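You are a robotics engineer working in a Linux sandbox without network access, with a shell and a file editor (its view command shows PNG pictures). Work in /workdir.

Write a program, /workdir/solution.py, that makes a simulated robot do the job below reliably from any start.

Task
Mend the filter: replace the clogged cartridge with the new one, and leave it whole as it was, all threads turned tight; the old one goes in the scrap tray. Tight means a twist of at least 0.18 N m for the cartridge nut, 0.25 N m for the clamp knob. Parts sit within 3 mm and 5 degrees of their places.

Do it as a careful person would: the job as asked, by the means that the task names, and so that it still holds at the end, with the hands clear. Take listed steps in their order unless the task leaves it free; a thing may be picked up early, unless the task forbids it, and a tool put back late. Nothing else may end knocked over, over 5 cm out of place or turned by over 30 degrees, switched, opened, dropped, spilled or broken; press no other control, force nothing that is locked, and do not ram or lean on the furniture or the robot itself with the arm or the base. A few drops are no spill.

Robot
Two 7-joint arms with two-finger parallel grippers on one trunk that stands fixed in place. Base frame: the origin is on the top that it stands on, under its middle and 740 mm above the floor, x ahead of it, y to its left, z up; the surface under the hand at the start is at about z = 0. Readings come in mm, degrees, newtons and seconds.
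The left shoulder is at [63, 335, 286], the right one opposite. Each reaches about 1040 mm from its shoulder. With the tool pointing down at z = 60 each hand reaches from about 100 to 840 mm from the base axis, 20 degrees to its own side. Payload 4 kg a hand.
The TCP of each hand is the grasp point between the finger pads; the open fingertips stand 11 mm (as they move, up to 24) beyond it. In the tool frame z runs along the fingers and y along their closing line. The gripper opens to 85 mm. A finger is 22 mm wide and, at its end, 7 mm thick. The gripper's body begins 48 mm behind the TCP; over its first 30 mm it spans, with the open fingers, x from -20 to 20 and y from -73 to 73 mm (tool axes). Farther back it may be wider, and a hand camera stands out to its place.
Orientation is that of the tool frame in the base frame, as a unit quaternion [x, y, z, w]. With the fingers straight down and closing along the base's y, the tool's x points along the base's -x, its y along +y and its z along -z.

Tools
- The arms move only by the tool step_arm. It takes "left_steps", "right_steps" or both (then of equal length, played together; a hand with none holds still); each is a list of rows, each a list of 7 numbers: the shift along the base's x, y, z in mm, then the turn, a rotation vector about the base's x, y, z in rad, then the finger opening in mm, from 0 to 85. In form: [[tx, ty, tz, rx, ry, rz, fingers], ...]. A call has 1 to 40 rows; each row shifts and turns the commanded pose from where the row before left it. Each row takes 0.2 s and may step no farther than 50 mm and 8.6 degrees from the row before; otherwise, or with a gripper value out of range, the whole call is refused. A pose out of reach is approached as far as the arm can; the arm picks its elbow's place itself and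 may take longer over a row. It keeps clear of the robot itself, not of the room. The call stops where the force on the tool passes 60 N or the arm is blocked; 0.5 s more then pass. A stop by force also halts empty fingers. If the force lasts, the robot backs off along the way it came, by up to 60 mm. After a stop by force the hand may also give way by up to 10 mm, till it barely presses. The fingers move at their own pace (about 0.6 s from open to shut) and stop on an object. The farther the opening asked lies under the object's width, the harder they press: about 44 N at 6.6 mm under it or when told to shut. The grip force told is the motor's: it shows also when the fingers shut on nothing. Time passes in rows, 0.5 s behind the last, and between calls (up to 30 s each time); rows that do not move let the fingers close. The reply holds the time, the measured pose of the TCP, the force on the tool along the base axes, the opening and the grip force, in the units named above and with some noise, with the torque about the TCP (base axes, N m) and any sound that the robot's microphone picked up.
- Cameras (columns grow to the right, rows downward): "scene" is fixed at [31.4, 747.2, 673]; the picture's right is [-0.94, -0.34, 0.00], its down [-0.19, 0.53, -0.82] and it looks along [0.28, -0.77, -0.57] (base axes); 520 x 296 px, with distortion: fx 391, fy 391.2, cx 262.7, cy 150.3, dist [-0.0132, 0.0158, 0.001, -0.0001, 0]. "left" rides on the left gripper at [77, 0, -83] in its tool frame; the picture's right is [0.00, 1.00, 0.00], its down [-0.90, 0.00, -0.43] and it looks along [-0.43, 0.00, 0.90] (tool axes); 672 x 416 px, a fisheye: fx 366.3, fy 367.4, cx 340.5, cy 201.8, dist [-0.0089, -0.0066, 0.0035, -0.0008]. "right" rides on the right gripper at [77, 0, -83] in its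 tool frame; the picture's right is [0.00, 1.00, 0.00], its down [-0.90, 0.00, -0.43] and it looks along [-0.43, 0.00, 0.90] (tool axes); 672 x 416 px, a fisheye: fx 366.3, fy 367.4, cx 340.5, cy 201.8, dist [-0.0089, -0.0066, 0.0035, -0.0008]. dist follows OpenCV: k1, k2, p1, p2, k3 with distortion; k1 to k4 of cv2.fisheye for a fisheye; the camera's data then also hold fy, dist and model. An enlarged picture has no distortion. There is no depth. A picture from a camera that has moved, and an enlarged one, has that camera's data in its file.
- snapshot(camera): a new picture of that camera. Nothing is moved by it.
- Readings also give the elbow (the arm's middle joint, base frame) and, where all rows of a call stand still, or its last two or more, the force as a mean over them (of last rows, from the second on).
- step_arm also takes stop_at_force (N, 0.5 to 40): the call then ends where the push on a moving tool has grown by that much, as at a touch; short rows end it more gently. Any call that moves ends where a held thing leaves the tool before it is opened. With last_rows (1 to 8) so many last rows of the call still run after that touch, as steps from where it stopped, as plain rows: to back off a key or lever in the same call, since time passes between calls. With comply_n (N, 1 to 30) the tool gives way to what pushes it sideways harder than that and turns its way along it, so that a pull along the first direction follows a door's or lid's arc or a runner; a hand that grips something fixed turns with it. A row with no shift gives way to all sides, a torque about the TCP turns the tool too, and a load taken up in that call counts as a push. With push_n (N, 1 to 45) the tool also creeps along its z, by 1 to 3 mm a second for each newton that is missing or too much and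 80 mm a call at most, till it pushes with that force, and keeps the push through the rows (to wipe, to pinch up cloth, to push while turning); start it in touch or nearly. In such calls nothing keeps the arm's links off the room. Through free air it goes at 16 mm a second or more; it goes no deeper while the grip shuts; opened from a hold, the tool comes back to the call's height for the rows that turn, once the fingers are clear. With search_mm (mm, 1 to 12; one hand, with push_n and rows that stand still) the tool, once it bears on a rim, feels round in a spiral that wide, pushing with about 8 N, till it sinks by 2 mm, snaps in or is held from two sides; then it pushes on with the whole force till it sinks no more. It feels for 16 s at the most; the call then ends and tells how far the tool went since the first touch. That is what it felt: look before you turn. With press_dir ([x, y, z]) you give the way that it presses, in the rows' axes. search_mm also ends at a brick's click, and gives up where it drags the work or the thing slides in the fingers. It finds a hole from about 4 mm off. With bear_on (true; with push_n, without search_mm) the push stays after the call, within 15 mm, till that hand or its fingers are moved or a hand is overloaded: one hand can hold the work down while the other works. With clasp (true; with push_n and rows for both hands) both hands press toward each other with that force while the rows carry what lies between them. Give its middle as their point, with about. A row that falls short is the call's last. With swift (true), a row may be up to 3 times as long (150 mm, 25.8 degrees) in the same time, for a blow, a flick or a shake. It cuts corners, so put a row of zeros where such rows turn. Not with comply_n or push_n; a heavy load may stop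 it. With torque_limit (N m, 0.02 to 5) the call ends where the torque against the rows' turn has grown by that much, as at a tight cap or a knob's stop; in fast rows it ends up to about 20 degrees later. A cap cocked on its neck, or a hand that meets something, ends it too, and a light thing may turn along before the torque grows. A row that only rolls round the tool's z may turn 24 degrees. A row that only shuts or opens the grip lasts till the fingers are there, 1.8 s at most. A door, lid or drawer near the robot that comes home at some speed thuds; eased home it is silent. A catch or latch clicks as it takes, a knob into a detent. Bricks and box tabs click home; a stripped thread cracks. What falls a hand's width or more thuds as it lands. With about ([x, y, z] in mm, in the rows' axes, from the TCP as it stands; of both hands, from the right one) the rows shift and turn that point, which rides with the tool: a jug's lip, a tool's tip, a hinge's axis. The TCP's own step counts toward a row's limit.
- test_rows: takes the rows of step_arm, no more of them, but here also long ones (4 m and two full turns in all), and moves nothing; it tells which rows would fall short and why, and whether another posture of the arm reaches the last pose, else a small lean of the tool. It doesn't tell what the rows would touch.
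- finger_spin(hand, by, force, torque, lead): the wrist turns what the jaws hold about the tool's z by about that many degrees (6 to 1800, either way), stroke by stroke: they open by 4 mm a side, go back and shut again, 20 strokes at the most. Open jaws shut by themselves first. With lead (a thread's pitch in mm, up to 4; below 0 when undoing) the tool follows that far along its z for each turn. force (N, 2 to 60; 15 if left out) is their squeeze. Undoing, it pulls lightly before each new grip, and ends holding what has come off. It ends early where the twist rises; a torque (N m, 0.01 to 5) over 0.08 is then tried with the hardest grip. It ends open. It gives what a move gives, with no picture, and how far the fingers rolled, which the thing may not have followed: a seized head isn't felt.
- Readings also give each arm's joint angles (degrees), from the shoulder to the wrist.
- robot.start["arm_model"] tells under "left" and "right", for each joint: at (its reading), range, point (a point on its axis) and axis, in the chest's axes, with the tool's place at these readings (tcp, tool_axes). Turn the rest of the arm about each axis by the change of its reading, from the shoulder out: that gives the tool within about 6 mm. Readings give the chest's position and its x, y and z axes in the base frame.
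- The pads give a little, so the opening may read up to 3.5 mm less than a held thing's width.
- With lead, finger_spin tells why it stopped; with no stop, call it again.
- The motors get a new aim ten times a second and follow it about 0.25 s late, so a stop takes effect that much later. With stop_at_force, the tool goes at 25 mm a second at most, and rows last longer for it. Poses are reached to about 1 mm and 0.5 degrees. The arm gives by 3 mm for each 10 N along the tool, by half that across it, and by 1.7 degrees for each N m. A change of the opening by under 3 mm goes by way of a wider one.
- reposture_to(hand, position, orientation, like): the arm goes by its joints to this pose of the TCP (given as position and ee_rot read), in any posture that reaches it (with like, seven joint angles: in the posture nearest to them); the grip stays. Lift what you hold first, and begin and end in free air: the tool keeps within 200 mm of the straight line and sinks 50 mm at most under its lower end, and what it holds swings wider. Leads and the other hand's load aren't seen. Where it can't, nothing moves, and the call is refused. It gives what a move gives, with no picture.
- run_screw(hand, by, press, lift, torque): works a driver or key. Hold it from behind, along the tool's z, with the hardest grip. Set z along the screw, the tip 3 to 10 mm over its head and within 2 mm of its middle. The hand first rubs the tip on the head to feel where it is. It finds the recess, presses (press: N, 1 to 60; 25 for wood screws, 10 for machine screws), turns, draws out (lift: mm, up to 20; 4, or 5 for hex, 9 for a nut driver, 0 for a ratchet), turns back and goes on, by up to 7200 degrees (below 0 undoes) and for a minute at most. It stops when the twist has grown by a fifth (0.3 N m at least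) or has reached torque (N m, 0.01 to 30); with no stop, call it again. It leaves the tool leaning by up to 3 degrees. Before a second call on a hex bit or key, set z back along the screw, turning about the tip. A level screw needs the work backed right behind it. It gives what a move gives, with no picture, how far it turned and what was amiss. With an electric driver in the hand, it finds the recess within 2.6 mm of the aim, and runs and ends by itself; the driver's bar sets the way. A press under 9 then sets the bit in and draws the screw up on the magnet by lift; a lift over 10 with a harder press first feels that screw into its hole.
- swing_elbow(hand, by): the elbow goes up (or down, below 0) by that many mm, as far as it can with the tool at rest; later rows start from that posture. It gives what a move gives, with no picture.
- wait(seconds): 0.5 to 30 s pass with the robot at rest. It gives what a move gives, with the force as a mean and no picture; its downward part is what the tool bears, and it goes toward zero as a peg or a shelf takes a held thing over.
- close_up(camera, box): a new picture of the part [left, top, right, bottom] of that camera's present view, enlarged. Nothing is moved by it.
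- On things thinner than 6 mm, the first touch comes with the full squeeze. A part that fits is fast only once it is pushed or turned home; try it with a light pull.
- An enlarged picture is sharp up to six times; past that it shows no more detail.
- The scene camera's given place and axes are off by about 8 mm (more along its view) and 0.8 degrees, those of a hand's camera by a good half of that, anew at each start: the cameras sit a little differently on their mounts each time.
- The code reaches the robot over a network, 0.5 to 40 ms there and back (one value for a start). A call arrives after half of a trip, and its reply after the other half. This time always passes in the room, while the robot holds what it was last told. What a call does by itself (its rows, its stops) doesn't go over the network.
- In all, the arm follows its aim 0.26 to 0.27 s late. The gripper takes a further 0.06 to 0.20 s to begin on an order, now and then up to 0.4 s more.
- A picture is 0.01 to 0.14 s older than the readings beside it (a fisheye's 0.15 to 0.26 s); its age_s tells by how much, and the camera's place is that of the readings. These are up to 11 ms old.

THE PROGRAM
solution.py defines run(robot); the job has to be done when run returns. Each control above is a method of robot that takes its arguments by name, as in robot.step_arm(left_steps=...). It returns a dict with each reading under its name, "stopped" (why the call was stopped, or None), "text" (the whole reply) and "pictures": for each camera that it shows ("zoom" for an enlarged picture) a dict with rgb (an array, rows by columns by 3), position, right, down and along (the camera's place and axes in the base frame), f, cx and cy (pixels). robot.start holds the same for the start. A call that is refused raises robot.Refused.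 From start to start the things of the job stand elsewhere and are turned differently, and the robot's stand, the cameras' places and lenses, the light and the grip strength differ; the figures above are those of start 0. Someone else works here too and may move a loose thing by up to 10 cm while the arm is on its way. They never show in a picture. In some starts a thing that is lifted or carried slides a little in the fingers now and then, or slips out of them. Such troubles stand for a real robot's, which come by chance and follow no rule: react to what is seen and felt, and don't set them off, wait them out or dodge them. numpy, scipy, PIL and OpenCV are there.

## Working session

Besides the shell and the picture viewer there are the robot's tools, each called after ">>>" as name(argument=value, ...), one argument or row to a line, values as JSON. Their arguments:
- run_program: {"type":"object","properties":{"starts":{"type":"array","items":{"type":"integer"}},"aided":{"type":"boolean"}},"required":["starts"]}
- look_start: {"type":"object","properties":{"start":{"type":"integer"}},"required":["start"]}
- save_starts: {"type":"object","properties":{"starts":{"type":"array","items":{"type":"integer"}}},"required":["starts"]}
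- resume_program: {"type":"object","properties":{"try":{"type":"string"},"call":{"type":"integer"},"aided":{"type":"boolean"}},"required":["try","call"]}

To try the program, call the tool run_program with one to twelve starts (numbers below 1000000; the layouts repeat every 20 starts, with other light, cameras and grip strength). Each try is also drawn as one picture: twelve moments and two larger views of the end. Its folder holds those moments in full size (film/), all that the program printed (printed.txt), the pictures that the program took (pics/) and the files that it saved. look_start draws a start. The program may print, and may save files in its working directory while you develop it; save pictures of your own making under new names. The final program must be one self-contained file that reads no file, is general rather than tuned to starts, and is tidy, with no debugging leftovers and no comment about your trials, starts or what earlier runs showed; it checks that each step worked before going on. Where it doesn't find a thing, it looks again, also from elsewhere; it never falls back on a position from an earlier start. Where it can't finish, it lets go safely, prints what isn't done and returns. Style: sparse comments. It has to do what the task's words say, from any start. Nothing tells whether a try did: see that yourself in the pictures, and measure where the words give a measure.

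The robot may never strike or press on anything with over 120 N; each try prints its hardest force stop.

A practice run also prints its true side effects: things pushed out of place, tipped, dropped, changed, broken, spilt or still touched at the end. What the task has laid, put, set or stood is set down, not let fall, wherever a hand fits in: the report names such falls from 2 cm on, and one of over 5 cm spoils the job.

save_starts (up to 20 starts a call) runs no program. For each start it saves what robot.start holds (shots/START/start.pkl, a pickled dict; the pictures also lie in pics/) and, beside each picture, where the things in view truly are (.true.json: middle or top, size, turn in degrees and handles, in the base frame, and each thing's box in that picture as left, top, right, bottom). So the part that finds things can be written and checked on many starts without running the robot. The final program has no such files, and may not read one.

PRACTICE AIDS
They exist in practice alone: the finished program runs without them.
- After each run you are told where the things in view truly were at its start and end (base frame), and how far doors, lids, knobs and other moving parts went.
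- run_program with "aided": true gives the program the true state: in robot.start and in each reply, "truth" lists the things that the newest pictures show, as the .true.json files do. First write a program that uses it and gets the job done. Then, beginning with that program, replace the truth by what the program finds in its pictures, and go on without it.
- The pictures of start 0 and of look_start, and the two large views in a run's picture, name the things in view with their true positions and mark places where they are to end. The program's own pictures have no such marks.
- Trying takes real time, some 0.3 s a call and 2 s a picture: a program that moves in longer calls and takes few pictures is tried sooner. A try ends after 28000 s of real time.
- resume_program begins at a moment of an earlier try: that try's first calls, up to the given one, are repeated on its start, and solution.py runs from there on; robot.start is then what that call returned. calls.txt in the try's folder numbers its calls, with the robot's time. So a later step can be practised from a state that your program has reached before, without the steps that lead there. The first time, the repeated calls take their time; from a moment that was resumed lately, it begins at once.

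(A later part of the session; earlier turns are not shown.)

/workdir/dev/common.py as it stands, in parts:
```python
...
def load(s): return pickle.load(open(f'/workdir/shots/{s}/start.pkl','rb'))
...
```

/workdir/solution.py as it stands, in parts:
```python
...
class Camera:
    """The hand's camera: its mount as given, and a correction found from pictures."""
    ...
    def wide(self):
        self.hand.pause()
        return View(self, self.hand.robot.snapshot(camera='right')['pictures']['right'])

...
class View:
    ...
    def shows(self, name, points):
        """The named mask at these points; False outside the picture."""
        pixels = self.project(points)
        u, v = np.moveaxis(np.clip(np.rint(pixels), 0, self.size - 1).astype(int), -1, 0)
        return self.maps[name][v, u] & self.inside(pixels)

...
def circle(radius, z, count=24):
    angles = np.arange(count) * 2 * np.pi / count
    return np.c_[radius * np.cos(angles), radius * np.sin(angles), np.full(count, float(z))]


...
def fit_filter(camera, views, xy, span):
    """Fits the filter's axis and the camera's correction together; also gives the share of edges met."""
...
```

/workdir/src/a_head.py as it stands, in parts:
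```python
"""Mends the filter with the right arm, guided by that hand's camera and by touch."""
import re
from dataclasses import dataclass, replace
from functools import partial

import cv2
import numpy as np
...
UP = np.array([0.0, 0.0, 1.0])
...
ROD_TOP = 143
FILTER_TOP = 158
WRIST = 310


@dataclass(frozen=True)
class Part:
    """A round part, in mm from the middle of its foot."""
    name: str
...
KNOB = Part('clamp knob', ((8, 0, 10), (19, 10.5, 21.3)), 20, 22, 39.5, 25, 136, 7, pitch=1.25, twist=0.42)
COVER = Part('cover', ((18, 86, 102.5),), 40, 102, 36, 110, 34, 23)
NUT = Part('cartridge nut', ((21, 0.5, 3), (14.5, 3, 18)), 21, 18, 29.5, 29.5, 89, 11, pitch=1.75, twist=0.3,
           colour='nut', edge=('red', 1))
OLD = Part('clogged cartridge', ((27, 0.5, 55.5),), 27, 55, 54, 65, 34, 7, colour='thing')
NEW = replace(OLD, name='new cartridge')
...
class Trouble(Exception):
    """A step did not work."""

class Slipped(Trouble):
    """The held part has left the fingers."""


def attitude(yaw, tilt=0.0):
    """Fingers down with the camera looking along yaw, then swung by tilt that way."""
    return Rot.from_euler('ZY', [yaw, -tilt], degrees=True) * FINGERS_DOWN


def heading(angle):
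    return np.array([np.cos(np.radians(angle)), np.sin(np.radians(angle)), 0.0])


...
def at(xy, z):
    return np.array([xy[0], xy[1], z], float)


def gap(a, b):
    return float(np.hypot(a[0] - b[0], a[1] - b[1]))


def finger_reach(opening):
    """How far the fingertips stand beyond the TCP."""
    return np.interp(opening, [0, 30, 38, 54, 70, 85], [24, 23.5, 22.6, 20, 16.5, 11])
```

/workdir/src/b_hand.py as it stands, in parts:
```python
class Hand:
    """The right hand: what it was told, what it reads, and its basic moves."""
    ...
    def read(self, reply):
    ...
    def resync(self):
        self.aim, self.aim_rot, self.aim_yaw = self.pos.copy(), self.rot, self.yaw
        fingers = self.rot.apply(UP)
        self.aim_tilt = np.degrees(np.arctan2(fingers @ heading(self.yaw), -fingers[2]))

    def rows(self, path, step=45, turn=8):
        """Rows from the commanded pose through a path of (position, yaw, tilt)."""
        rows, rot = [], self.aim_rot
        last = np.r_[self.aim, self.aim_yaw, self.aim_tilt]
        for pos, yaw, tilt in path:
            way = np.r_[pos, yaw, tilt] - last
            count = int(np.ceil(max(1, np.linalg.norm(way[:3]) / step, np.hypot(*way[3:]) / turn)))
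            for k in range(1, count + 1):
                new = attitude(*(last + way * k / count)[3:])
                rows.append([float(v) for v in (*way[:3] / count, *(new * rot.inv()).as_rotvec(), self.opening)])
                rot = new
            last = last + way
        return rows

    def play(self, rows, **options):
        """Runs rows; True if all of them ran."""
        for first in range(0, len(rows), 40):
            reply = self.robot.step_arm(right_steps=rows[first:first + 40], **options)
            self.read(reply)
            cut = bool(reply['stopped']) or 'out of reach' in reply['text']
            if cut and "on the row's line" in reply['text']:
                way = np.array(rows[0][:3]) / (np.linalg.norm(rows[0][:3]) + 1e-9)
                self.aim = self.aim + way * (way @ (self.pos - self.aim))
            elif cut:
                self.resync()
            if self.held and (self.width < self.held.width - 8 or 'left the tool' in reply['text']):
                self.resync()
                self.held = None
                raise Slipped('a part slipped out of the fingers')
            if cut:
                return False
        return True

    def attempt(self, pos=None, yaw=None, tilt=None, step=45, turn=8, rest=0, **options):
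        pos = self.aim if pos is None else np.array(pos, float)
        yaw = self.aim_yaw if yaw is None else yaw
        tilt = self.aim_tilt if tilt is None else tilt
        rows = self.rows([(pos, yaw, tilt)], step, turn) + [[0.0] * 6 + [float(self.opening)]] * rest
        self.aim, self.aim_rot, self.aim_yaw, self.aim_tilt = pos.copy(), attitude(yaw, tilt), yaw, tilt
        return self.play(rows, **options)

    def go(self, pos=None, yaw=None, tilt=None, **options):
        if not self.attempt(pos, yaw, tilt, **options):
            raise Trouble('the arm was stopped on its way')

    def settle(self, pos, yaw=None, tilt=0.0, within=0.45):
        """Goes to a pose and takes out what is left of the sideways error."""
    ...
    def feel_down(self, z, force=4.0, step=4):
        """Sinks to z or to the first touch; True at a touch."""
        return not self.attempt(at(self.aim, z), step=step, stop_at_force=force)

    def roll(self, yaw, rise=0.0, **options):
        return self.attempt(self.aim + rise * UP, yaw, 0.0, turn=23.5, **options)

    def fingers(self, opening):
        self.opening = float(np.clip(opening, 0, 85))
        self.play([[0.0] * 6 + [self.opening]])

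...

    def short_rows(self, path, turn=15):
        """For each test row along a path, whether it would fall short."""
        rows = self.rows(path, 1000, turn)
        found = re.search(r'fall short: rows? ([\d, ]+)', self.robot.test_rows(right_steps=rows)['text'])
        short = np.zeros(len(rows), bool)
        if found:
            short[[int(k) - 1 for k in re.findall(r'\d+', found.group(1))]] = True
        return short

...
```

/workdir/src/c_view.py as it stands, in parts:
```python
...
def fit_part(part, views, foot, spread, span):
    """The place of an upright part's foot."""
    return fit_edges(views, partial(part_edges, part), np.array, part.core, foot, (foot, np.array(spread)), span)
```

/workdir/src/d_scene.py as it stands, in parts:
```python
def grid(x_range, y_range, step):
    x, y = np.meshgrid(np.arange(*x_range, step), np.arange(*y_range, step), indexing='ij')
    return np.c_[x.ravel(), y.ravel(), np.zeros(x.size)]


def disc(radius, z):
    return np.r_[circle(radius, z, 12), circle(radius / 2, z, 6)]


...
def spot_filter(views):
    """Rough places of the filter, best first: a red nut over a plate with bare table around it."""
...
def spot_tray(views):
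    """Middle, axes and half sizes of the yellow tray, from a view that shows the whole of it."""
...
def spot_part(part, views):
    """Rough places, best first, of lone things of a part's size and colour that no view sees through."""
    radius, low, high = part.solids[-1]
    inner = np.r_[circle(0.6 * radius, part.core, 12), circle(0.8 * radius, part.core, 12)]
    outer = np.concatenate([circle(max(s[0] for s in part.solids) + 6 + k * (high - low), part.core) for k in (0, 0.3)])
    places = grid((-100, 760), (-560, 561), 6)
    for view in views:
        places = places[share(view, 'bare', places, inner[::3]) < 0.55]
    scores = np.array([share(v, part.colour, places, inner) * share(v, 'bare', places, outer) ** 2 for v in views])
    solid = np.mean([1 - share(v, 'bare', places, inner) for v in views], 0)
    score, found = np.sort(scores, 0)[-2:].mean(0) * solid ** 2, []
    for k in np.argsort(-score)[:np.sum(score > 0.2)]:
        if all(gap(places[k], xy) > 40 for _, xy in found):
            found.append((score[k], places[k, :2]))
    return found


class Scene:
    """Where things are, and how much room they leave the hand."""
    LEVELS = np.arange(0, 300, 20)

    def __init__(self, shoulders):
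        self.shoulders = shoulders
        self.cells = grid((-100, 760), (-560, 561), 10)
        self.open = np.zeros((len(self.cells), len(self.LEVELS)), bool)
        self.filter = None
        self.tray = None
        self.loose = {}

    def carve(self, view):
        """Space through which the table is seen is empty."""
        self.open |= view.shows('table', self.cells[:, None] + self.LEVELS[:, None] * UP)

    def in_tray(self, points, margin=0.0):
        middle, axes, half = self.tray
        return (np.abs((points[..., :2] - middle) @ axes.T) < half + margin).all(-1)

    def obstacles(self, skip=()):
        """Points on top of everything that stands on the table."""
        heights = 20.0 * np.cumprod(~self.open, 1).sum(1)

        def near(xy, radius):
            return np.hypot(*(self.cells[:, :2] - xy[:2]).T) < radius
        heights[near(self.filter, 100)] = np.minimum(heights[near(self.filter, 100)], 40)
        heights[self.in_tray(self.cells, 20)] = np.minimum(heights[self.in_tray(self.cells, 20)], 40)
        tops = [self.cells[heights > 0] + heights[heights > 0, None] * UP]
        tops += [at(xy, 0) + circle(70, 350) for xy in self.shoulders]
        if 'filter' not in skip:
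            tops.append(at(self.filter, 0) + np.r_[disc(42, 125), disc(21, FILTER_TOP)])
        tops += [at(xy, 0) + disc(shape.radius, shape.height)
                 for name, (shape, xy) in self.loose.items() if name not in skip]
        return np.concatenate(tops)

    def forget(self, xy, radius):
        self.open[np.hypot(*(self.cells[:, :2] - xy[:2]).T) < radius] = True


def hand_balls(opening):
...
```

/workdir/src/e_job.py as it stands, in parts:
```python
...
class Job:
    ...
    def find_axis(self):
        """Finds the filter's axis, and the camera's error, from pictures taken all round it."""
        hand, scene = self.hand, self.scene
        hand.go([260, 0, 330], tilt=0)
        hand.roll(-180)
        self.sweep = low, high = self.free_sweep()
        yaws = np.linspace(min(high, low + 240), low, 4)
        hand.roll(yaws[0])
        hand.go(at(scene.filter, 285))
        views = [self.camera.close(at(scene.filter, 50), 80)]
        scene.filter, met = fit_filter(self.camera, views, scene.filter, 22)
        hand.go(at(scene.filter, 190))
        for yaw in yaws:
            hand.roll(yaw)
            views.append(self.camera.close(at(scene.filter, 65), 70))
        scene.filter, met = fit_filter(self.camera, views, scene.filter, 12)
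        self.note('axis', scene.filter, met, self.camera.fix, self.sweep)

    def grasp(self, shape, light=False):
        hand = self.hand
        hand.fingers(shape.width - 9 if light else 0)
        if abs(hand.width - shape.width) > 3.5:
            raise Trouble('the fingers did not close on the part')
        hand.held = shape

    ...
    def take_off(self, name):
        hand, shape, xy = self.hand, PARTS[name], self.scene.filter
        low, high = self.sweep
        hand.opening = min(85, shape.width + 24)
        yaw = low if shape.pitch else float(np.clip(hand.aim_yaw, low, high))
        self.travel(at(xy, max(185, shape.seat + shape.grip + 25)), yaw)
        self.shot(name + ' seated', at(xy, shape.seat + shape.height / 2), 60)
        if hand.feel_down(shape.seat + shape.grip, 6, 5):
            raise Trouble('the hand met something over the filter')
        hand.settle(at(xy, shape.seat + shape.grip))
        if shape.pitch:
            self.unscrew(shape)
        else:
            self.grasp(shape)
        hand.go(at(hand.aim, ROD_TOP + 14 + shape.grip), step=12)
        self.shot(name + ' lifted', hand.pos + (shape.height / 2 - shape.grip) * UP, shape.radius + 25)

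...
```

View /workdir/view/a.png

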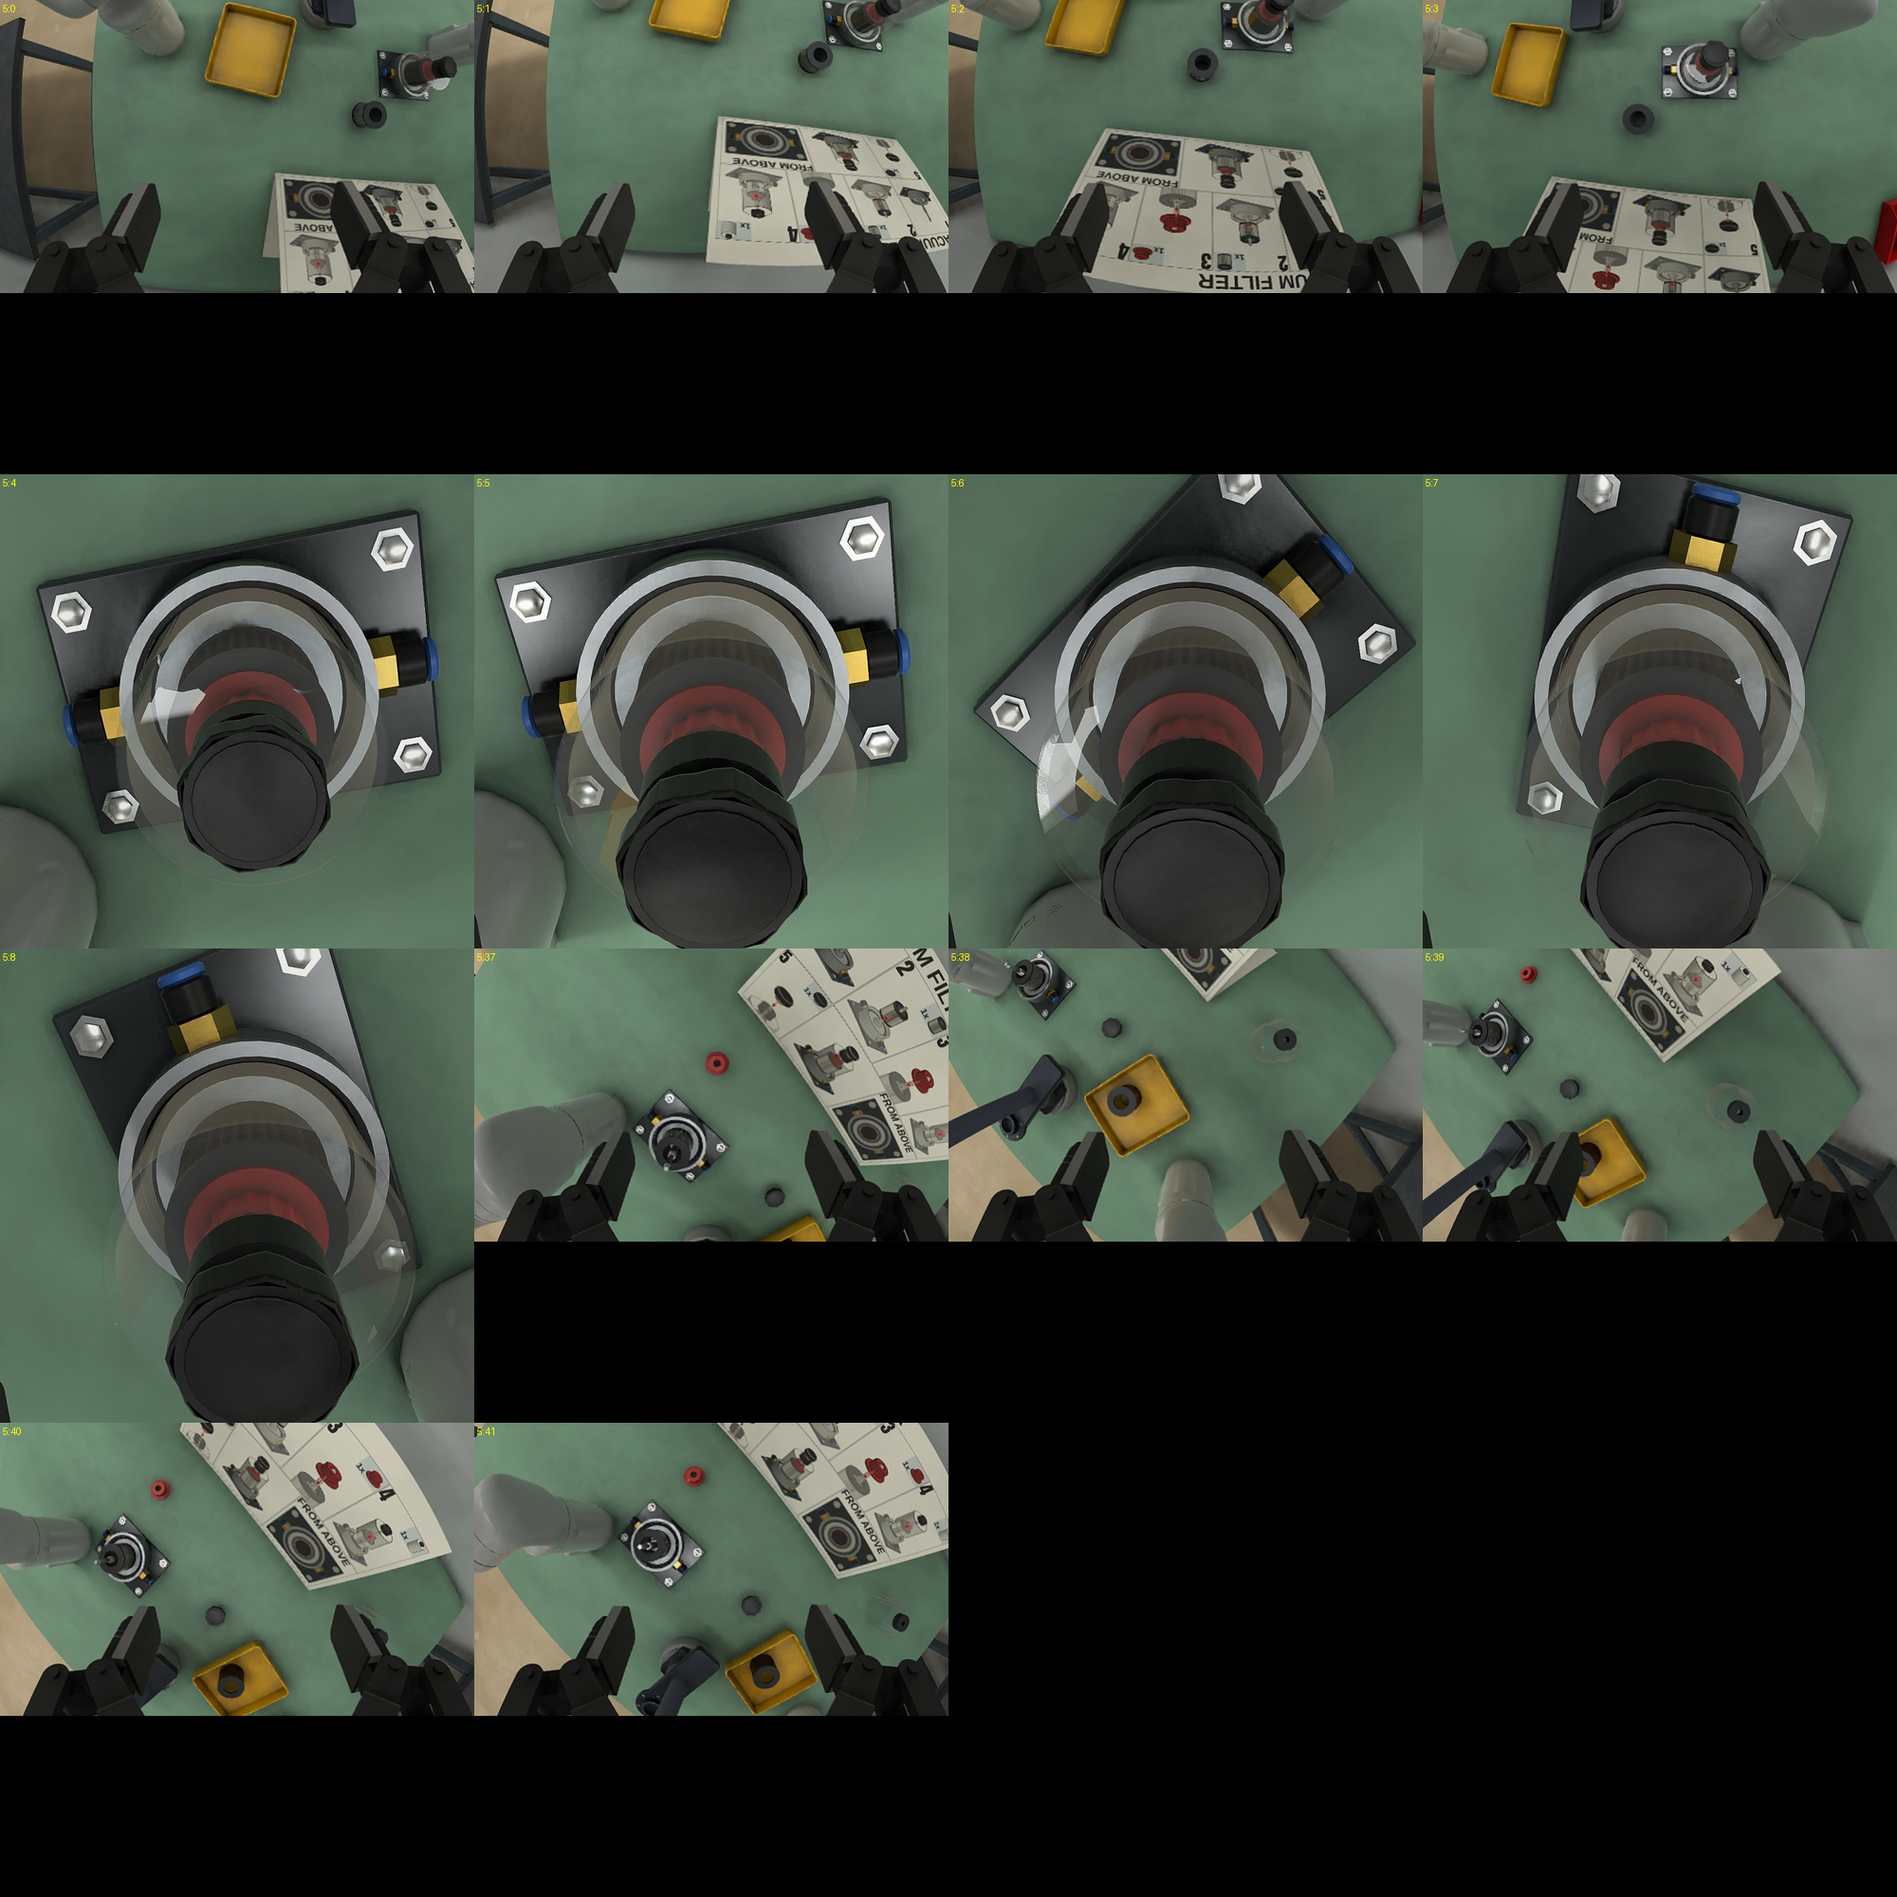

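```bash
cd /workdir && python - <<'EOF'
p='src/d_scene.py'; s=open(p).read()
a=s.index('class Scene')
s=s[:a]+'''class Scene:
    """Where things are, and how much room they leave the hand."""
    LEVELS = np.arange(0, 300, 20)

    def __init__(self, start):
        self.shoulder, self.left_shoulder = (
            at(start['arm_model'][side]['point'][0], 0) + start['chest position'] for side in ('right', 'left'))
        self.cells = grid((-100, 760), (-560, 561), 10)
        self.open = np.zeros((len(self.cells), len(self.LEVELS)), bool)
        self.filter = None
        self.tray = None
        self.mounted = dict.fromkeys((KNOB, COVER, NUT, OLD), 0.0)   # height over the seat
        self.loose = {}                                              # place of the foot

    def near(self, xy, radius):
        return np.hypot(*(self.cells[:, :2] - xy[:2]).T) < radius

    def carve(self, view):
        """Space through which the table is seen is empty."""
        self.open |= view.shows('table', self.cells[:, None] + self.LEVELS[:, None] * UP)

    def in_tray(self, points, margin=0.0):
        middle, axes, half = self.tray
        return (np.abs((points[..., :2] - middle) @ axes.T) < half + margin).all(-1)

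    def obstacles(self, skip=None):
        """Points on top of everything that stands on the table, but for one part or the filter's stack."""
        heights = 20.0 * np.cumprod(~self.open, 1).sum(1)
        low = self.near(self.filter, 100) | self.in_tray(self.cells, 20)
        heights[low] = np.minimum(heights[low], 40)
        heights[self.in_tray(self.cells, 4)] = 40
        heights[self.in_tray(self.cells, -10)] = 4
        tops = [self.cells[heights > 0] + heights[heights > 0, None] * UP]
        tops += [at(xy, 0) + circle(60, 350) for xy in (self.shoulder, self.left_shoulder)]
        if skip != 'filter':
            tops.append(at(self.filter, 0) + np.r_[disc(42, 125), disc(21, FILTER_TOP)])
        tops += [at(xy, 0) + disc(part.radius, part.height) for part, xy in self.loose.items() if part != skip]
        return np.concatenate(tops)

    def free_spots(self, part):
        """Bare places on the table with room for a part and the hand, best first."""
        tops = self.obstacles(part)
        places = grid((100, 520), (-400, 400), 15)
        reach = np.hypot(*(places - self.shoulder)[:, :2].T)
        need = part.radius + np.interp(tops[:, 2], [20, 60, 100, 200], [50, 60, 85, 110])
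        spare = np.array([(np.hypot(*(tops - p)[:, :2].T) - need).min() for p in places])
        cost = np.hypot(*(places[:, :2] - self.filter).T) + 20 * np.maximum(-spare, 0) + 2 * np.maximum(380 - reach, 0)
        return [places[k] for k in np.argsort(cost) if spare[k] > -30 and 320 < reach[k] < 620]


def hand_balls(opening, load=None):
    """Balls in the tool's frame that wrap the hand, its camera and its load."""
    side, tip = opening / 2, finger_reach(opening)
    half = [(0, side + 3, tip - 9, 10), (0, side + 6, -10, 13), (0, side + 16, -35, 17),
            (0, max(side + 10, 35), -63, 22), (0, 20, -63, 22)]
    whole = [(0, 0, -115, 48), (45, 0, -100, 25), (77, 0, -95, 30)]
    if load:
        whole.append((0, 0, load.grip - load.radius / 2, 1.15 * load.radius))
    return np.array(half + [(x, -y, z, r) for x, y, z, r in half] + whole, float)


def clearance(tops, pos, rot, balls):
    """Room between the hand in a pose and the obstacles."""
    close = (np.hypot(*(tops[:, :2] - pos[:2]).T) < 230) & (tops[:, 2] > pos[2] - 170)
    way = (pos + rot.apply(balls[:, :3]))[:, None] - tops[close]
    way[..., 2] = np.maximum(way[..., 2], 0)
    return (np.linalg.norm(way, axis=2).min(1, initial=200) - balls[:, 3]).min()
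'''
open(p,'w').write(s)

p='src/b_hand.py'; s=open(p).read()
a=s.index('    def rows(self'); b=s.index('    def play(self')
s=s[:a]+'''    def poses(self, path, step, turn):
        """Positions and rotations from the commanded pose through a path of (position, yaw, tilt)."""
        last = np.r_[self.aim, self.aim_yaw, self.aim_tilt]
        for pos, yaw, tilt in path:
            way = np.r_[pos, yaw, tilt] - last
            count = int(np.ceil(max(1, np.linalg.norm(way[:3]) / step, np.hypot(*way[3:]) / turn)))
            for pose in np.linspace(last, last + way, count + 1)[1:]:
                yield pose[:3], attitude(*pose[3:])
            last = last + way

    def rows(self, path, step, turn):
        poses = [(self.aim, self.aim_rot), *self.poses(path, step, turn)]
        return [[float(v) for v in (*(pos - last), *(rot * last_rot.inv()).as_rotvec(), self.opening)]
                for (last, last_rot), (pos, rot) in zip(poses, poses[1:])]

    def still(self, count=1):
        return [[0.0] * 6 + [float(self.opening)]] * count

'''+s[b:]
s=s.replace("+ [[0.0] * 6 + [float(self.opening)]] * rest","+ self.still(rest)")
s=s.replace("self.play([[0.0] * 6 + [self.opening]])","self.play(self.still())")
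s=s.replace("raise Slipped('a part slipped out of the fingers')","raise Trouble('it slipped out of the fingers')")
a=s.index('    def short_rows')
s=s[:a]+'''    def grasp(self, part, width=None):
        self.fingers(0)
        if abs(self.width - (width or part.width)) > 3.5:
            raise Trouble('the fingers did not close on it')
        self.held = part

    def release(self, opening):
        self.held = None
        self.fingers(opening)

    def comes_up(self):
        """Pulls lightly; a part that is on its thread holds the hand back."""
        start = self.aim.copy()
        self.go(start + 4 * UP, rest=3)
        if self.force[2] > -2.5:
            return True
        self.go(start)
        return False

    def feel_in(self):
        """Feels round for the hole that a held part has missed, and pushes it home."""
        self.play(self.still(5), push_n=10, search_mm=3)
        self.resync()

    def reposture(self):
        """Brings the arm into its elbow-up posture over the middle of the table."""
        try:
            self.read(self.robot.reposture_to(hand='right', position=[290, -90, 390], orientation=[0, 1, 0, 0],
                                              like=[45, 0, 0, 90, 0, 90, 135]))
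        except self.robot.Refused:
            return
        self.resync()

    def short_rows(self, path, step, turn):
        """For each test row along a path, whether it would fall short."""
        rows = self.rows(path, step, turn)
        found = re.search(r'fall short: rows? ([\\d, ]+)', self.robot.test_rows(right_steps=rows)['text'])
        short = np.zeros(len(rows), bool)
        if found:
            short[[int(k) - 1 for k in re.findall(r'\\d+', found.group(1))]] = True
        return short
'''
open(p,'w').write(s)
p='src/a_head.py'; s=open(p).read()
s=s.replace('''class Slipped(Trouble):
    """The held part has left the fingers."""


''','')
s=s.replace('''WRIST = 310
''','''WRIST = 310
HUB = (280, 0)
YAWS = np.arange(-315, 76, 15.0)
LOOKOUTS = ((230, -170), (330, -110), (320, 60), (220, 130))
MORE_LOOKOUTS = ((380, -220), (420, 0), (350, 200), (200, 0))
''')
open(p,'w').write(s)
EOF
cat > src/e_pilot.py <<'EOF'


class Pilot:
    """Finds poses and ways for the hand among the things on the table."""

    def __init__(self, hand, scene):
        self.hand, self.scene = hand, scene

    def park_left(self):
        """Swings the idle arm out to its own side."""
        robot, shoulder = self.hand.robot, self.scene.left_shoulder
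        pos = np.array(robot.start['left_position'], float)
        way = (pos - shoulder)[:2]
        angles = np.linspace(np.degrees(np.arctan2(way[1], way[0])), 55, 17)
        radii, levels = np.linspace(np.linalg.norm(way), 330, 17), np.linspace(pos[2], 430, 17)
        path = [at(shoulder, z) + r * heading(a) for a, r, z in zip(angles, radii, levels)]
        turn = float(np.radians(angles[1] - angles[0]))
        robot.step_arm(left_steps=[[*map(float, d), 0.0, 0.0, turn, 85.0] for d in np.diff(path, axis=0)])

    def route(self, pos, yaw, tilt=0.0):
        """Waypoints over everything to a pose, by a way that is in reach and as free as may be; or None."""
        hand = self.hand
        if gap(pos, hand.aim) < 25 and abs(yaw - hand.aim_yaw) < 1 and abs(tilt - hand.aim_tilt) < 1:
            return [(at(hand.aim, max(pos[2], hand.aim[2])), yaw, tilt), (pos, yaw, tilt)]
        hang = hand.held.grip if hand.held else 25
        tops, balls = self.scene.obstacles('filter'), hand_balls(hand.opening, hand.held)
        firsts = dict.fromkeys((hand.aim_yaw, yaw, float(np.clip(hand.aim_yaw, -230, 10))))
        ways = []
        for level, detour, first in product((FILTER_TOP + 8, 290), (False, True), firsts):
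            end = at(pos, max(pos[2], level + hang))
            start, via = at(hand.aim, max(hand.aim[2], level + hang)), at(HUB, end[2]) if detour else end
            way = [(start, hand.aim_yaw, hand.aim_tilt), (start, hand.aim_yaw, 0), (start, first, 0), (via, first, 0),
                   (via, yaw, 0), (end, yaw, 0), (end, yaw, tilt), (pos, yaw, tilt)]
            aloft = [pose for pose in hand.poses(way, 40, 40) if pose[0][2] > level + hang - 1]
            if min(clearance(tops, *pose, balls) for pose in aloft) < 8:
                ways.append(way)
            elif not hand.short_rows(way, 120, 35).any():
                return way
        return next((way for way in ways[::-1] if not hand.short_rows(way, 120, 35).any()), None)

    def travel(self, pos, yaw, tilt=0.0):
        hand, way = self.hand, self.route(pos, yaw, tilt)
        if way is None:
            raise Trouble('the arm has no way there')
        for place, turn, lean in way:
            if abs(turn - hand.aim_yaw) > 0.01:
                hand.go(place, turn, lean, turn=8 if lean else 23.5)
            elif np.linalg.norm(place - hand.aim) > 0.01 or abs(lean - hand.aim_tilt) > 0.01:
                hand.go(place, tilt=lean, step=30 if hand.held else 45)

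    def choose(self, poses, opening, skip=None):
        """Of these (position, yaw, tilt), a handy one that is in reach and leaves the hand room; or None."""
        hand, ranked = self.hand, []
        tops, balls = self.scene.obstacles(skip), hand_balls(opening)
        for pos, yaw, tilt in poses:
            rot = attitude(yaw, tilt)
            room = clearance(tops, pos, rot, balls)
            if room > -2 and 268 < np.linalg.norm(pos - WRIST * rot.apply(UP) - self.scene.shoulder) < 725:
                ranked.append((abs(yaw - hand.aim_yaw) / 25 + abs(tilt) / 3 - min(room, 28), pos, float(yaw), float(tilt)))
        for _, pos, yaw, tilt in sorted(ranked, key=lambda p: p[0])[:14]:
            there = [(at(HUB, 270), hand.aim_yaw, 0), (at(HUB, 270), yaw, 0), (pos + 100 * UP, yaw, tilt), (pos, yaw, tilt)]
            if not hand.short_rows(there, 1000, 80)[-2:].any() and self.route(pos + 60 * UP, yaw, tilt):
                return pos, yaw, tilt
        return None

    def stance(self, part, foot, tilts=(0,)):
        """A pose in which the hand holds a part, as it does on the filter, with its foot at a point; or None."""
        poses = [(foot - part.grip * attitude(yaw, tilt).apply(UP), yaw, tilt)
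                 for yaw in (self.hand.aim_yaw, *YAWS[1:-1]) for tilt in tilts]
        return self.choose(poses, part.opening, part)

    def free_sweep(self):
        """The widest range of yaws through which the hand can roll over the filter."""
        hand, xy = self.hand, self.scene.filter
        tops = self.scene.obstacles('filter')
        free = np.array([clearance(tops, at(xy, 99), attitude(y), hand_balls(60)) > 10 for y in YAWS])
        here = int(np.abs(YAWS - hand.aim_yaw).argmin())
        for z, (end, order) in product((99, 135, 190, 280), ((0, -1), (-1, 1))):
            short = hand.short_rows([(at(xy, z), YAWS[here], 0), (at(xy, z), YAWS[end], 0)], 1000, 15)
            free[here::order] &= ~short[-len(YAWS[here::order]):]
        edges = np.flatnonzero(np.diff(np.r_[0, free, 0])).reshape(-1, 2)
        first, last = max(edges, key=np.diff) if len(edges) else (0, 0)
        if last - first < 7:
            raise Trouble('the hand has no room to turn over the filter')
        return YAWS[first] + 10, YAWS[last - 1] - 10
EOF
rm src/e_job.py
cat > src/f_job.py <<'EOF'


class Job:
    def __init__(self, robot):
        self.robot = robot
        self.hand = Hand(robot)
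        self.camera = Camera(self.hand)
        self.scene = Scene(robot.start)
        self.pilot = Pilot(self.hand, self.scene)
        self.sweep = None

    # Looking

    def lookouts(self):
        """Wide pictures from high up; yields all taken so far after each round."""
        hand, views = self.hand, []
        hand.fingers(85)
        for places, yaw in ((LOOKOUTS, 0.0), (MORE_LOOKOUTS, -180.0), (MORE_LOOKOUTS, -90.0)):
            hand.rise(330)
            hand.attempt(at(HUB, 370), tilt=0)
            hand.roll(yaw)
            for xy in places:
                hand.attempt(at(xy, 500) - attitude(yaw, -20).apply(self.camera.place), yaw, -20)
                views.append(self.camera.wide())
                self.scene.carve(views[-1])
            yield views

    def survey(self):
        scene = self.scene
        for views in self.lookouts():
            scene.tray = spot_tray(views)
            cartridges = [foot for score, foot in spot_part(NEW, views) if score > 0.4]
            if scene.tray and cartridges:
                scene.loose[NEW] = cartridges[0]
                scene.open[scene.near(cartridges[0], 50)] = True
                if any(self.find_axis(xy) for xy in spot_filter(views)[:2]):
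                    return
        raise Trouble('the filter, the new cartridge or the scrap tray is not to be seen')

    def find_axis(self, xy):
        """Finds the filter's axis, and the camera's error, from pictures taken all round it."""
        hand, scene, camera = self.hand, self.scene, self.camera
        scene.filter, camera.fix = xy, np.zeros(6)
        hand.go(at(HUB, 330), tilt=0)
        hand.roll(-180)
        self.sweep = low, high = self.pilot.free_sweep()
        yaws = np.linspace(min(high, low + 240), low, 4)
        self.pilot.travel(at(xy, 280), yaws[0])
        views = [camera.close(at(xy, 50), 80)]
        scene.filter, met = fit_filter(camera, views, xy, 22)
        if met > 0.6:
            hand.go(at(scene.filter, 190))
            for yaw in yaws:
                hand.roll(yaw)
                views.append(camera.close(at(scene.filter, 65), 70))
            scene.filter, met = fit_filter(camera, views, scene.filter, 12)
        return met > 0.6

    def find_tray(self):
        for views in self.lookouts():
            tray = spot_tray(views)
            if tray:
                self.scene.tray = tray
                return
        raise Trouble('the scrap tray is not to be seen')

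    def height_on_filter(self, part):
        """How far over its seat a part sits, seen from two sides; None if it is not on the rod."""
        hand, (low, high) = self.hand, self.sweep
        seat = at(self.scene.filter, part.seat)
        first = float(np.clip(hand.aim_yaw, low, high))
        second = max(first - 150, low) if first - low > high - first else min(first + 150, high)
        self.pilot.travel(at(seat, 200), first)
        views = [self.camera.close(seat + part.core * UP, 55)]
        hand.roll(second)
        views.append(self.camera.close(seat + part.core * UP, 55))
        fits = [fit_part(part, views, seat + rise * UP, (2, 2, 10), 3) for rise in (0, 8)]
        foot, met = max(fits, key=lambda fit: fit[1])
        return max(foot[2] - part.seat, 0) if met > 0.45 else None

    def measure(self, part, foot, span):
        """The foot of a part that stands upright near a point, from a close look; or None."""
        foot = at(foot, TRAY_FLOOR if self.scene.in_tray(foot) else 0)
        view = self.camera.close(foot + part.core * UP, part.solids[0][0] + span + 25)
        foot, met = fit_part(part, [view], foot, (20, 20, 0.01), span)
        return foot if met > 0.68 else None

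    def inspect(self, part, foot):
        """Brings the hand over a place; True if the part stands there."""
        for _ in range(3):
            pose = self.pilot.stance(part, foot)
            if not pose:
                return False
            self.pilot.travel(pose[0] + 90 * UP, pose[1])
            guess, foot = foot, self.measure(part, foot, 22)
            if foot is None:
                return False
            if gap(foot, guess) < 8:
                self.scene.loose[part] = foot
                return True
        return False

    def locate(self, part):
        """Makes sure where a part is: where it was left, or else wherever it is found."""
        scene = self.scene
        self.hand.opening = part.opening
        if part in scene.mounted or part in scene.loose and self.inspect(part, scene.loose[part]):
            return
        if scene.loose.pop(part, None) is None:
            height = self.height_on_filter(part)
            if height is not None:
                scene.mounted[part] = height
                return
        tried = list(scene.loose.values())
        for views in self.lookouts():
            guesses = [foot for _, foot in spot_part(part, views) if all(gap(foot, other) > 30 for other in tried)]
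            for foot in guesses[:3]:
                self.hand.fingers(part.opening)
                if self.inspect(part, foot):
                    return
                tried.append(foot)
        raise Trouble('it is nowhere to be seen')

    # Taking and leaving

    def take(self, part):
        if part in self.scene.mounted:
            self.take_off(part)
        else:
            self.pick(part)

    def take_off(self, part):
        hand, (low, high) = self.hand, self.sweep
        grip = at(self.scene.filter, part.seat + part.grip + self.scene.mounted[part])
        self.pilot.travel(at(grip, max(185, grip[2] + 25)), low if part.pitch else float(np.clip(hand.aim_yaw, low, high)))
        if hand.feel_down(grip[2], 6, 5):
            raise Trouble('the hand met something over the filter')
        hand.settle(grip)
        del self.scene.mounted[part]
        hand.grasp(part)
        if part.pitch:
            self.unscrew(part, grip)
        self.lift_off(part)

    def lift_off(self, part):
        self.hand.go(at(self.hand.aim, ROD_TOP + 22 + part.grip), step=12)

    def unscrew(self, part, grip):
        hand, (low, high) = self.hand, self.sweep
        turns = 0.0
        while turns < 10:
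            stroke = (high - hand.aim_yaw) / 360
            if not hand.roll(high, part.pitch * stroke):
                raise Trouble('its thread will not undo')
            turns += stroke
            if hand.comes_up():
                return
            self.regrip(part, grip + part.pitch * turns * UP, low)
        raise Trouble('its thread does not end')

    def regrip(self, part, grip, yaw):
        hand = self.hand
        hand.release(part.width + 10)
        hand.roll(yaw)
        hand.settle(grip)
        hand.grasp(part)

    def pick(self, part):
        hand, foot = self.hand, self.scene.loose[part]
        grip = foot + part.grip * UP
        hand.go(grip + 40 * UP, step=30)
        if hand.feel_down(grip[2], 6, 5):
            raise Trouble('the hand met something on its way down')
        foot = self.measure(part, foot, 10)
        if foot is None or gap(foot, grip) > 6:
            raise Trouble('it is no longer where it was')
        hand.settle(at(foot, grip[2]))
        hand.grasp(part)
        del self.scene.loose[part]
        hand.go(hand.aim + 40 * UP, step=12)

    def set_down(self, part, pose):
        """Lowers the held part until it touches, and lets it go."""
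        hand, (pos, yaw, tilt) = self.hand, pose
        rest = pos[2] + part.radius * abs(np.sin(np.radians(tilt)))
        self.pilot.travel(at(pos, rest + 65), yaw, tilt)
        if not hand.feel_down(rest - 8):
            raise Trouble('it met no ground')
        foot = at(hand.pos + part.grip * hand.rot.apply(UP), 0)
        if hand.pos[2] > rest + 16:
            self.scene.open[self.scene.near(foot, 50), :3] = False
            raise Trouble('something is in its way')
        hand.release(part.opening)
        self.scene.loose[part] = foot
        hand.go(hand.aim + 90 * UP, step=30)

    def park(self, part):
        poses = (self.pilot.stance(part, foot) for foot in self.scene.free_spots(part)[:60:3])
        pose = next(filter(None, poses), None)
        if not pose:
            raise Trouble('there is no room for it on the table')
        self.set_down(part, pose)

    def let_go(self):
        """Frees the hand: a part that is fast stays on the filter, any other is stood on the table."""
        hand, part = self.hand, self.hand.held
        if part and gap(hand.pos, self.scene.filter) < 15 and hand.pos[2] < ROD_TOP + 10 + part.grip:
            if part.pitch and not hand.comes_up():
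                hand.release(part.opening)
            else:
                self.lift_off(part)
        if hand.held:
            self.park(part)
        else:
            hand.fingers(max(hand.width + 15, 60))
        hand.rise(190)

    # Fitting

    def put_on(self, part):
        """Lowers the held part down the rod until it bears on its seat or its thread."""
        hand, (low, high) = self.hand, self.sweep
        home = at(self.scene.filter, part.seat + part.grip)
        top = at(home, ROD_TOP + 22 + part.grip)
        self.pilot.travel(top, high if part.pitch else float(np.clip(hand.aim_yaw, low, high)))
        hand.settle(top)
        for z in sorted({ROD_TOP + part.grip + 5, home[2] + part.mouth + 5, home[2] + 14}, reverse=True):
            if hand.feel_down(z):
                break
            hand.settle(at(home, z))
        else:
            if not hand.feel_down(home[2] - 6):
                raise Trouble('it met no seat')
        highest = home[2] + (part.mouth if part.pitch else 0)
        for _ in range(2):
            if hand.pos[2] > highest + 2.5:
                hand.feel_in()
        if hand.pos[2] > highest + 20:
            raise Trouble('it will not go onto the rod')

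    def screw(self, part):
        """Turns the held part home in quick strokes, then in small steps until it is tight."""
        hand, (low, high) = self.hand, self.sweep
        hand.go(hand.aim - UP)
        turns, twists = 0.0, None
        while turns < 9 and len(twists or ()) < 40:
            if hand.aim_yaw < low + 8:
                if turns < 1.1 and hand.comes_up():
                    raise Trouble('its thread has not caught')
                rise = max(part.mouth - part.pitch * turns, 0)
                self.regrip(part, at(self.scene.filter, part.seat + part.grip + rise), high)
            yaw = hand.yaw
            if twists is None:
                if not hand.roll(low, -part.pitch * (hand.aim_yaw - low) / 360, torque_limit=0.12):
                    twists = []
            else:
                hand.roll(hand.aim_yaw - 4)
                twists.append(hand.torque)
                if sum(twist > part.twist for twist in twists) == 2:
                    return
                if len(twists) > 10 and np.mean(twists[-8:]) < 0.08:
                    twists = None
            turns += (yaw - hand.yaw) / 360
        raise Trouble('it does not get tight')

    # The steps; each can start afresh from wherever a mishap has left its part

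    def remove(self, part):
        self.locate(part)
        if part in self.scene.mounted:
            self.take_off(part)
            self.park(part)

    def scrap(self, part):
        scene = self.scene
        self.locate(part)
        if part in scene.loose:
            if self.lies_in_tray(part):
                return
            self.find_tray()
            self.locate(part)
        self.take(part)
        middle = at(scene.tray[0], TRAY_FLOOR)
        outward = at(middle - scene.shoulder, 0) / gap(middle, scene.shoulder)
        pose = self.pilot.stance(part, middle) or self.pilot.stance(part, middle + 18 * outward, (0, -7, 7, -14, 14, -20, 20))
        if not pose:
            raise Trouble('the scrap tray is out of reach')
        self.set_down(part, pose)
        if self.measure(part, scene.loose[part], 22) is None or not self.lies_in_tray(part):
            raise Trouble('it is not in the scrap tray')

    def lies_in_tray(self, part):
        """Whether the ground all round a part shows the tray's colour."""
        foot = at(self.scene.loose[part], TRAY_FLOOR)
        view, ring = self.camera.close(foot, 80), foot + circle(part.radius + 8, 10, 48)
        return view.shows('tray', ring).sum() > max(12, 5 * view.shows('table', ring).sum())

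    def fit(self, part):
        self.locate(part)
        self.take(part)
        self.put_on(part)
        if part.pitch:
            self.screw(part)
        self.hand.release(part.opening)
        self.scene.mounted[part] = self.height_on_filter(part) or 0.0
        if self.scene.mounted[part] > 3.2:
            raise Trouble('it sits too high')

    def persist(self, step, part):
        """Does a step, and again after each mishap."""
        for attempt in range(7):
            try:
                if attempt:
                    self.let_go()
                return step(part)
            except Trouble as trouble:
                print(f'{part.name}: {trouble}')
        raise Trouble(f'the {part.name} keeps giving trouble')

    def withdraw(self):
        """Leaves the hand empty and clear of everything, as far as it can."""
        for _ in range(3):
            with suppress(Trouble, self.robot.Refused):
                self.let_go()
                self.hand.rise(330)
                self.hand.attempt(at(HUB, 370), tilt=0)
                return


def run(robot):
    job = Job(robot)
    steps = [(job.remove, KNOB), (job.remove, COVER), (job.remove, NUT), (job.scrap, OLD),
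             (job.fit, NEW), (job.fit, NUT), (job.fit, COVER), (job.fit, KNOB)]
    try:
        job.pilot.park_left()
        job.hand.reposture()
        job.survey()
        while steps:
            job.persist(*steps[0])
            del steps[0]
        print('The filter is mended.')
    except (Trouble, robot.Refused) as trouble:
        print(f'Stopped: {trouble}. Not done:', ', '.join(f'{step.__name__} the {part.name}' for step, part in steps))
    job.withdraw()
EOF
python - <<'EOF'
p='/workdir/src/a_head.py'; s=open(p).read()
s=s.replace("import re\n","import re\nfrom contextlib import suppress\n").replace("from functools import partial\n","from functools import partial\nfrom itertools import product\n").replace("FILTER_TOP = 158\n","FILTER_TOP = 158\nTRAY_FLOOR = 4\n")
open(p,'w').write(s)
p='/workdir/src/d_scene.py'; s=open(p).read()
s=s.replace("found.append((score[k], places[k, :2]))","found.append((score[k], places[k]))").replace("heights[self.in_tray(self.cells, -10)] = 4","heights[self.in_tray(self.cells, -10)] = TRAY_FLOOR")
open(p,'w').write(s)
EOF
cat > dev/hooks.py <<'EOF'


# ---- development only
import pickle, traceback, sys, time
NAMES={'clamp knob':'clamp knob','cover':'filter cover','cartridge nut':'cartridge nut','clogged cartridge':'clogged cartridge','new cartridge':'new cartridge'}
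def _fmt(x):
    if isinstance(x,Part): return x.name
    if isinstance(x,(np.ndarray,float,np.floating)): return str(np.round(x,2))
    if isinstance(x,(tuple,list)): return '('+' '.join(_fmt(v) for v in x[:8])+')'
    if isinstance(x,(View,Camera)): return 'v'
    return str(x)
class Log:
    def __init__(s,r): s._r=r; s.start=r.start; s.Refused=r.Refused; s.n=0; s.f=open('log.txt','w'); s.T={}; s.data=[]; s.job=None; s.stack=[]; s.clock=0; s.see(r.start)
    def see(s,r):
        for t in r.get('truth') or []: s.T[t['name']]=t
    def w(s,*a): print(*a,file=s.f,flush=True)
    def __getattr__(s,name):
        def f(**k):
            try: r=getattr(s._r,name)(**k)
            except s.Refused as e: s.w('REFUSED',name,e); raise
            s.n+=1; h='right'; s.see(r)
            if h+'_position' in r:
                s.clock=r['clock']
                q=Rot.from_quat(r[h+'_ee_rot']); x=q.apply([0,1,0])
                ex=[l[:330] for l in r['text'].split('\n') if not l.startswith(('left_','right_','chest','clock','right joints','left joints'))]
                s.w(s.n,name[:6],len(k.get('right_steps',[])),r['clock'],'p',r[h+'_position'],'yaw %.1f'%np.degrees(np.arctan2(-x[0],x[1])),'F',r.get(h+'_mean force',r[h+'_contact_force']),'T',r[h+'_torque'][2],'w',r[h+'_gripper_width'],'gf',r[h+'_grip_force'],*ex)
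            elif name=='test_rows': s.w(s.n,name,r['text'][:150])
            elif r.get('pictures'):
                pic=dict(list(r['pictures'].values())[0]); H=s.job.hand
                pic['rgb']=cv2.imencode('.jpg',pic['rgb'],[1,97])[1]; tag=s.stack[-1] if s.stack else ''
                s.data.append(dict(tag=tag,n=s.n,pic=pic,p=H.pos.copy(),q=H.rot.as_quat(),w=H.width,truth=r.get('truth'),fix=s.job.camera.fix.copy(),axis=s.job.scene.filter))
                s.w(s.n,name,len(s.data)-1,tag,[(t['centre'],t['tilt']) for t in r.get('truth') or [] if any(k in tag and v==t['name'] for k,v in NAMES.items())])
            return r
        return f
LOG=None
def _trace(owner,name):
    f=owner[name] if isinstance(owner,dict) else getattr(owner,name)
    def g(*a,**k):
        args=' '.join(_fmt(x) for x in a if not isinstance(x,(Job,Hand,Pilot)) and not callable(x))
        LOG.stack.append(name+' '+' '.join(x.name for x in a if isinstance(x,Part)))
        if not isinstance(owner,dict) and owner is Job: LOG.w('  >',name,args)
        try: r=f(*a,**k)
        except Trouble as e: LOG.w('  !',name,e); raise
        finally: LOG.stack.pop()
        if r is not None or name in('height_on_filter','measure'): LOG.w('  #',name,args[:30],'=',_fmt(r))
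        return r
    g.__name__=name
    if isinstance(owner,dict): owner[name]=g
    else: setattr(owner,name,g)
for _n in [n for n in vars(Job) if not n.startswith('_') and n not in('lookouts','regrip','take','persist')]: _trace(Job,_n)
for _n in ('fit_part','fit_filter','spot_part'): _trace(globals(),_n)
_trace(Pilot,'free_sweep'); _trace(Pilot,'choose'); _trace(Hand,'comes_up')
_init=Job.__init__
def _job_init(self,robot): _init(self,robot); LOG.job=self
Job.__init__=_job_init
_run=run
def run(robot):
    global LOG
    LOG=log=Log(robot); t0=time.process_time()
    try:
        globals().get('experiment',_run)(log); print('t',log.clock,'cpu',round(time.process_time()-t0))
    except Exception as e:
        log.w(traceback.format_exc()); print('CRASH',log.clock,repr(e))
    finally:
        pickle.dump(dict(start={k:v for k,v in robot.start.items() if k!='pictures'}|{'pictures':{'right':robot.start['pictures']['right']}},data=log.data),open('data.pkl','wb'))
EOF
cat src/[a-f]_*.py dev/hooks.py > solution.py && python -c "import solution" && wc -l solution.py
```

```text
1098 solution.py
```

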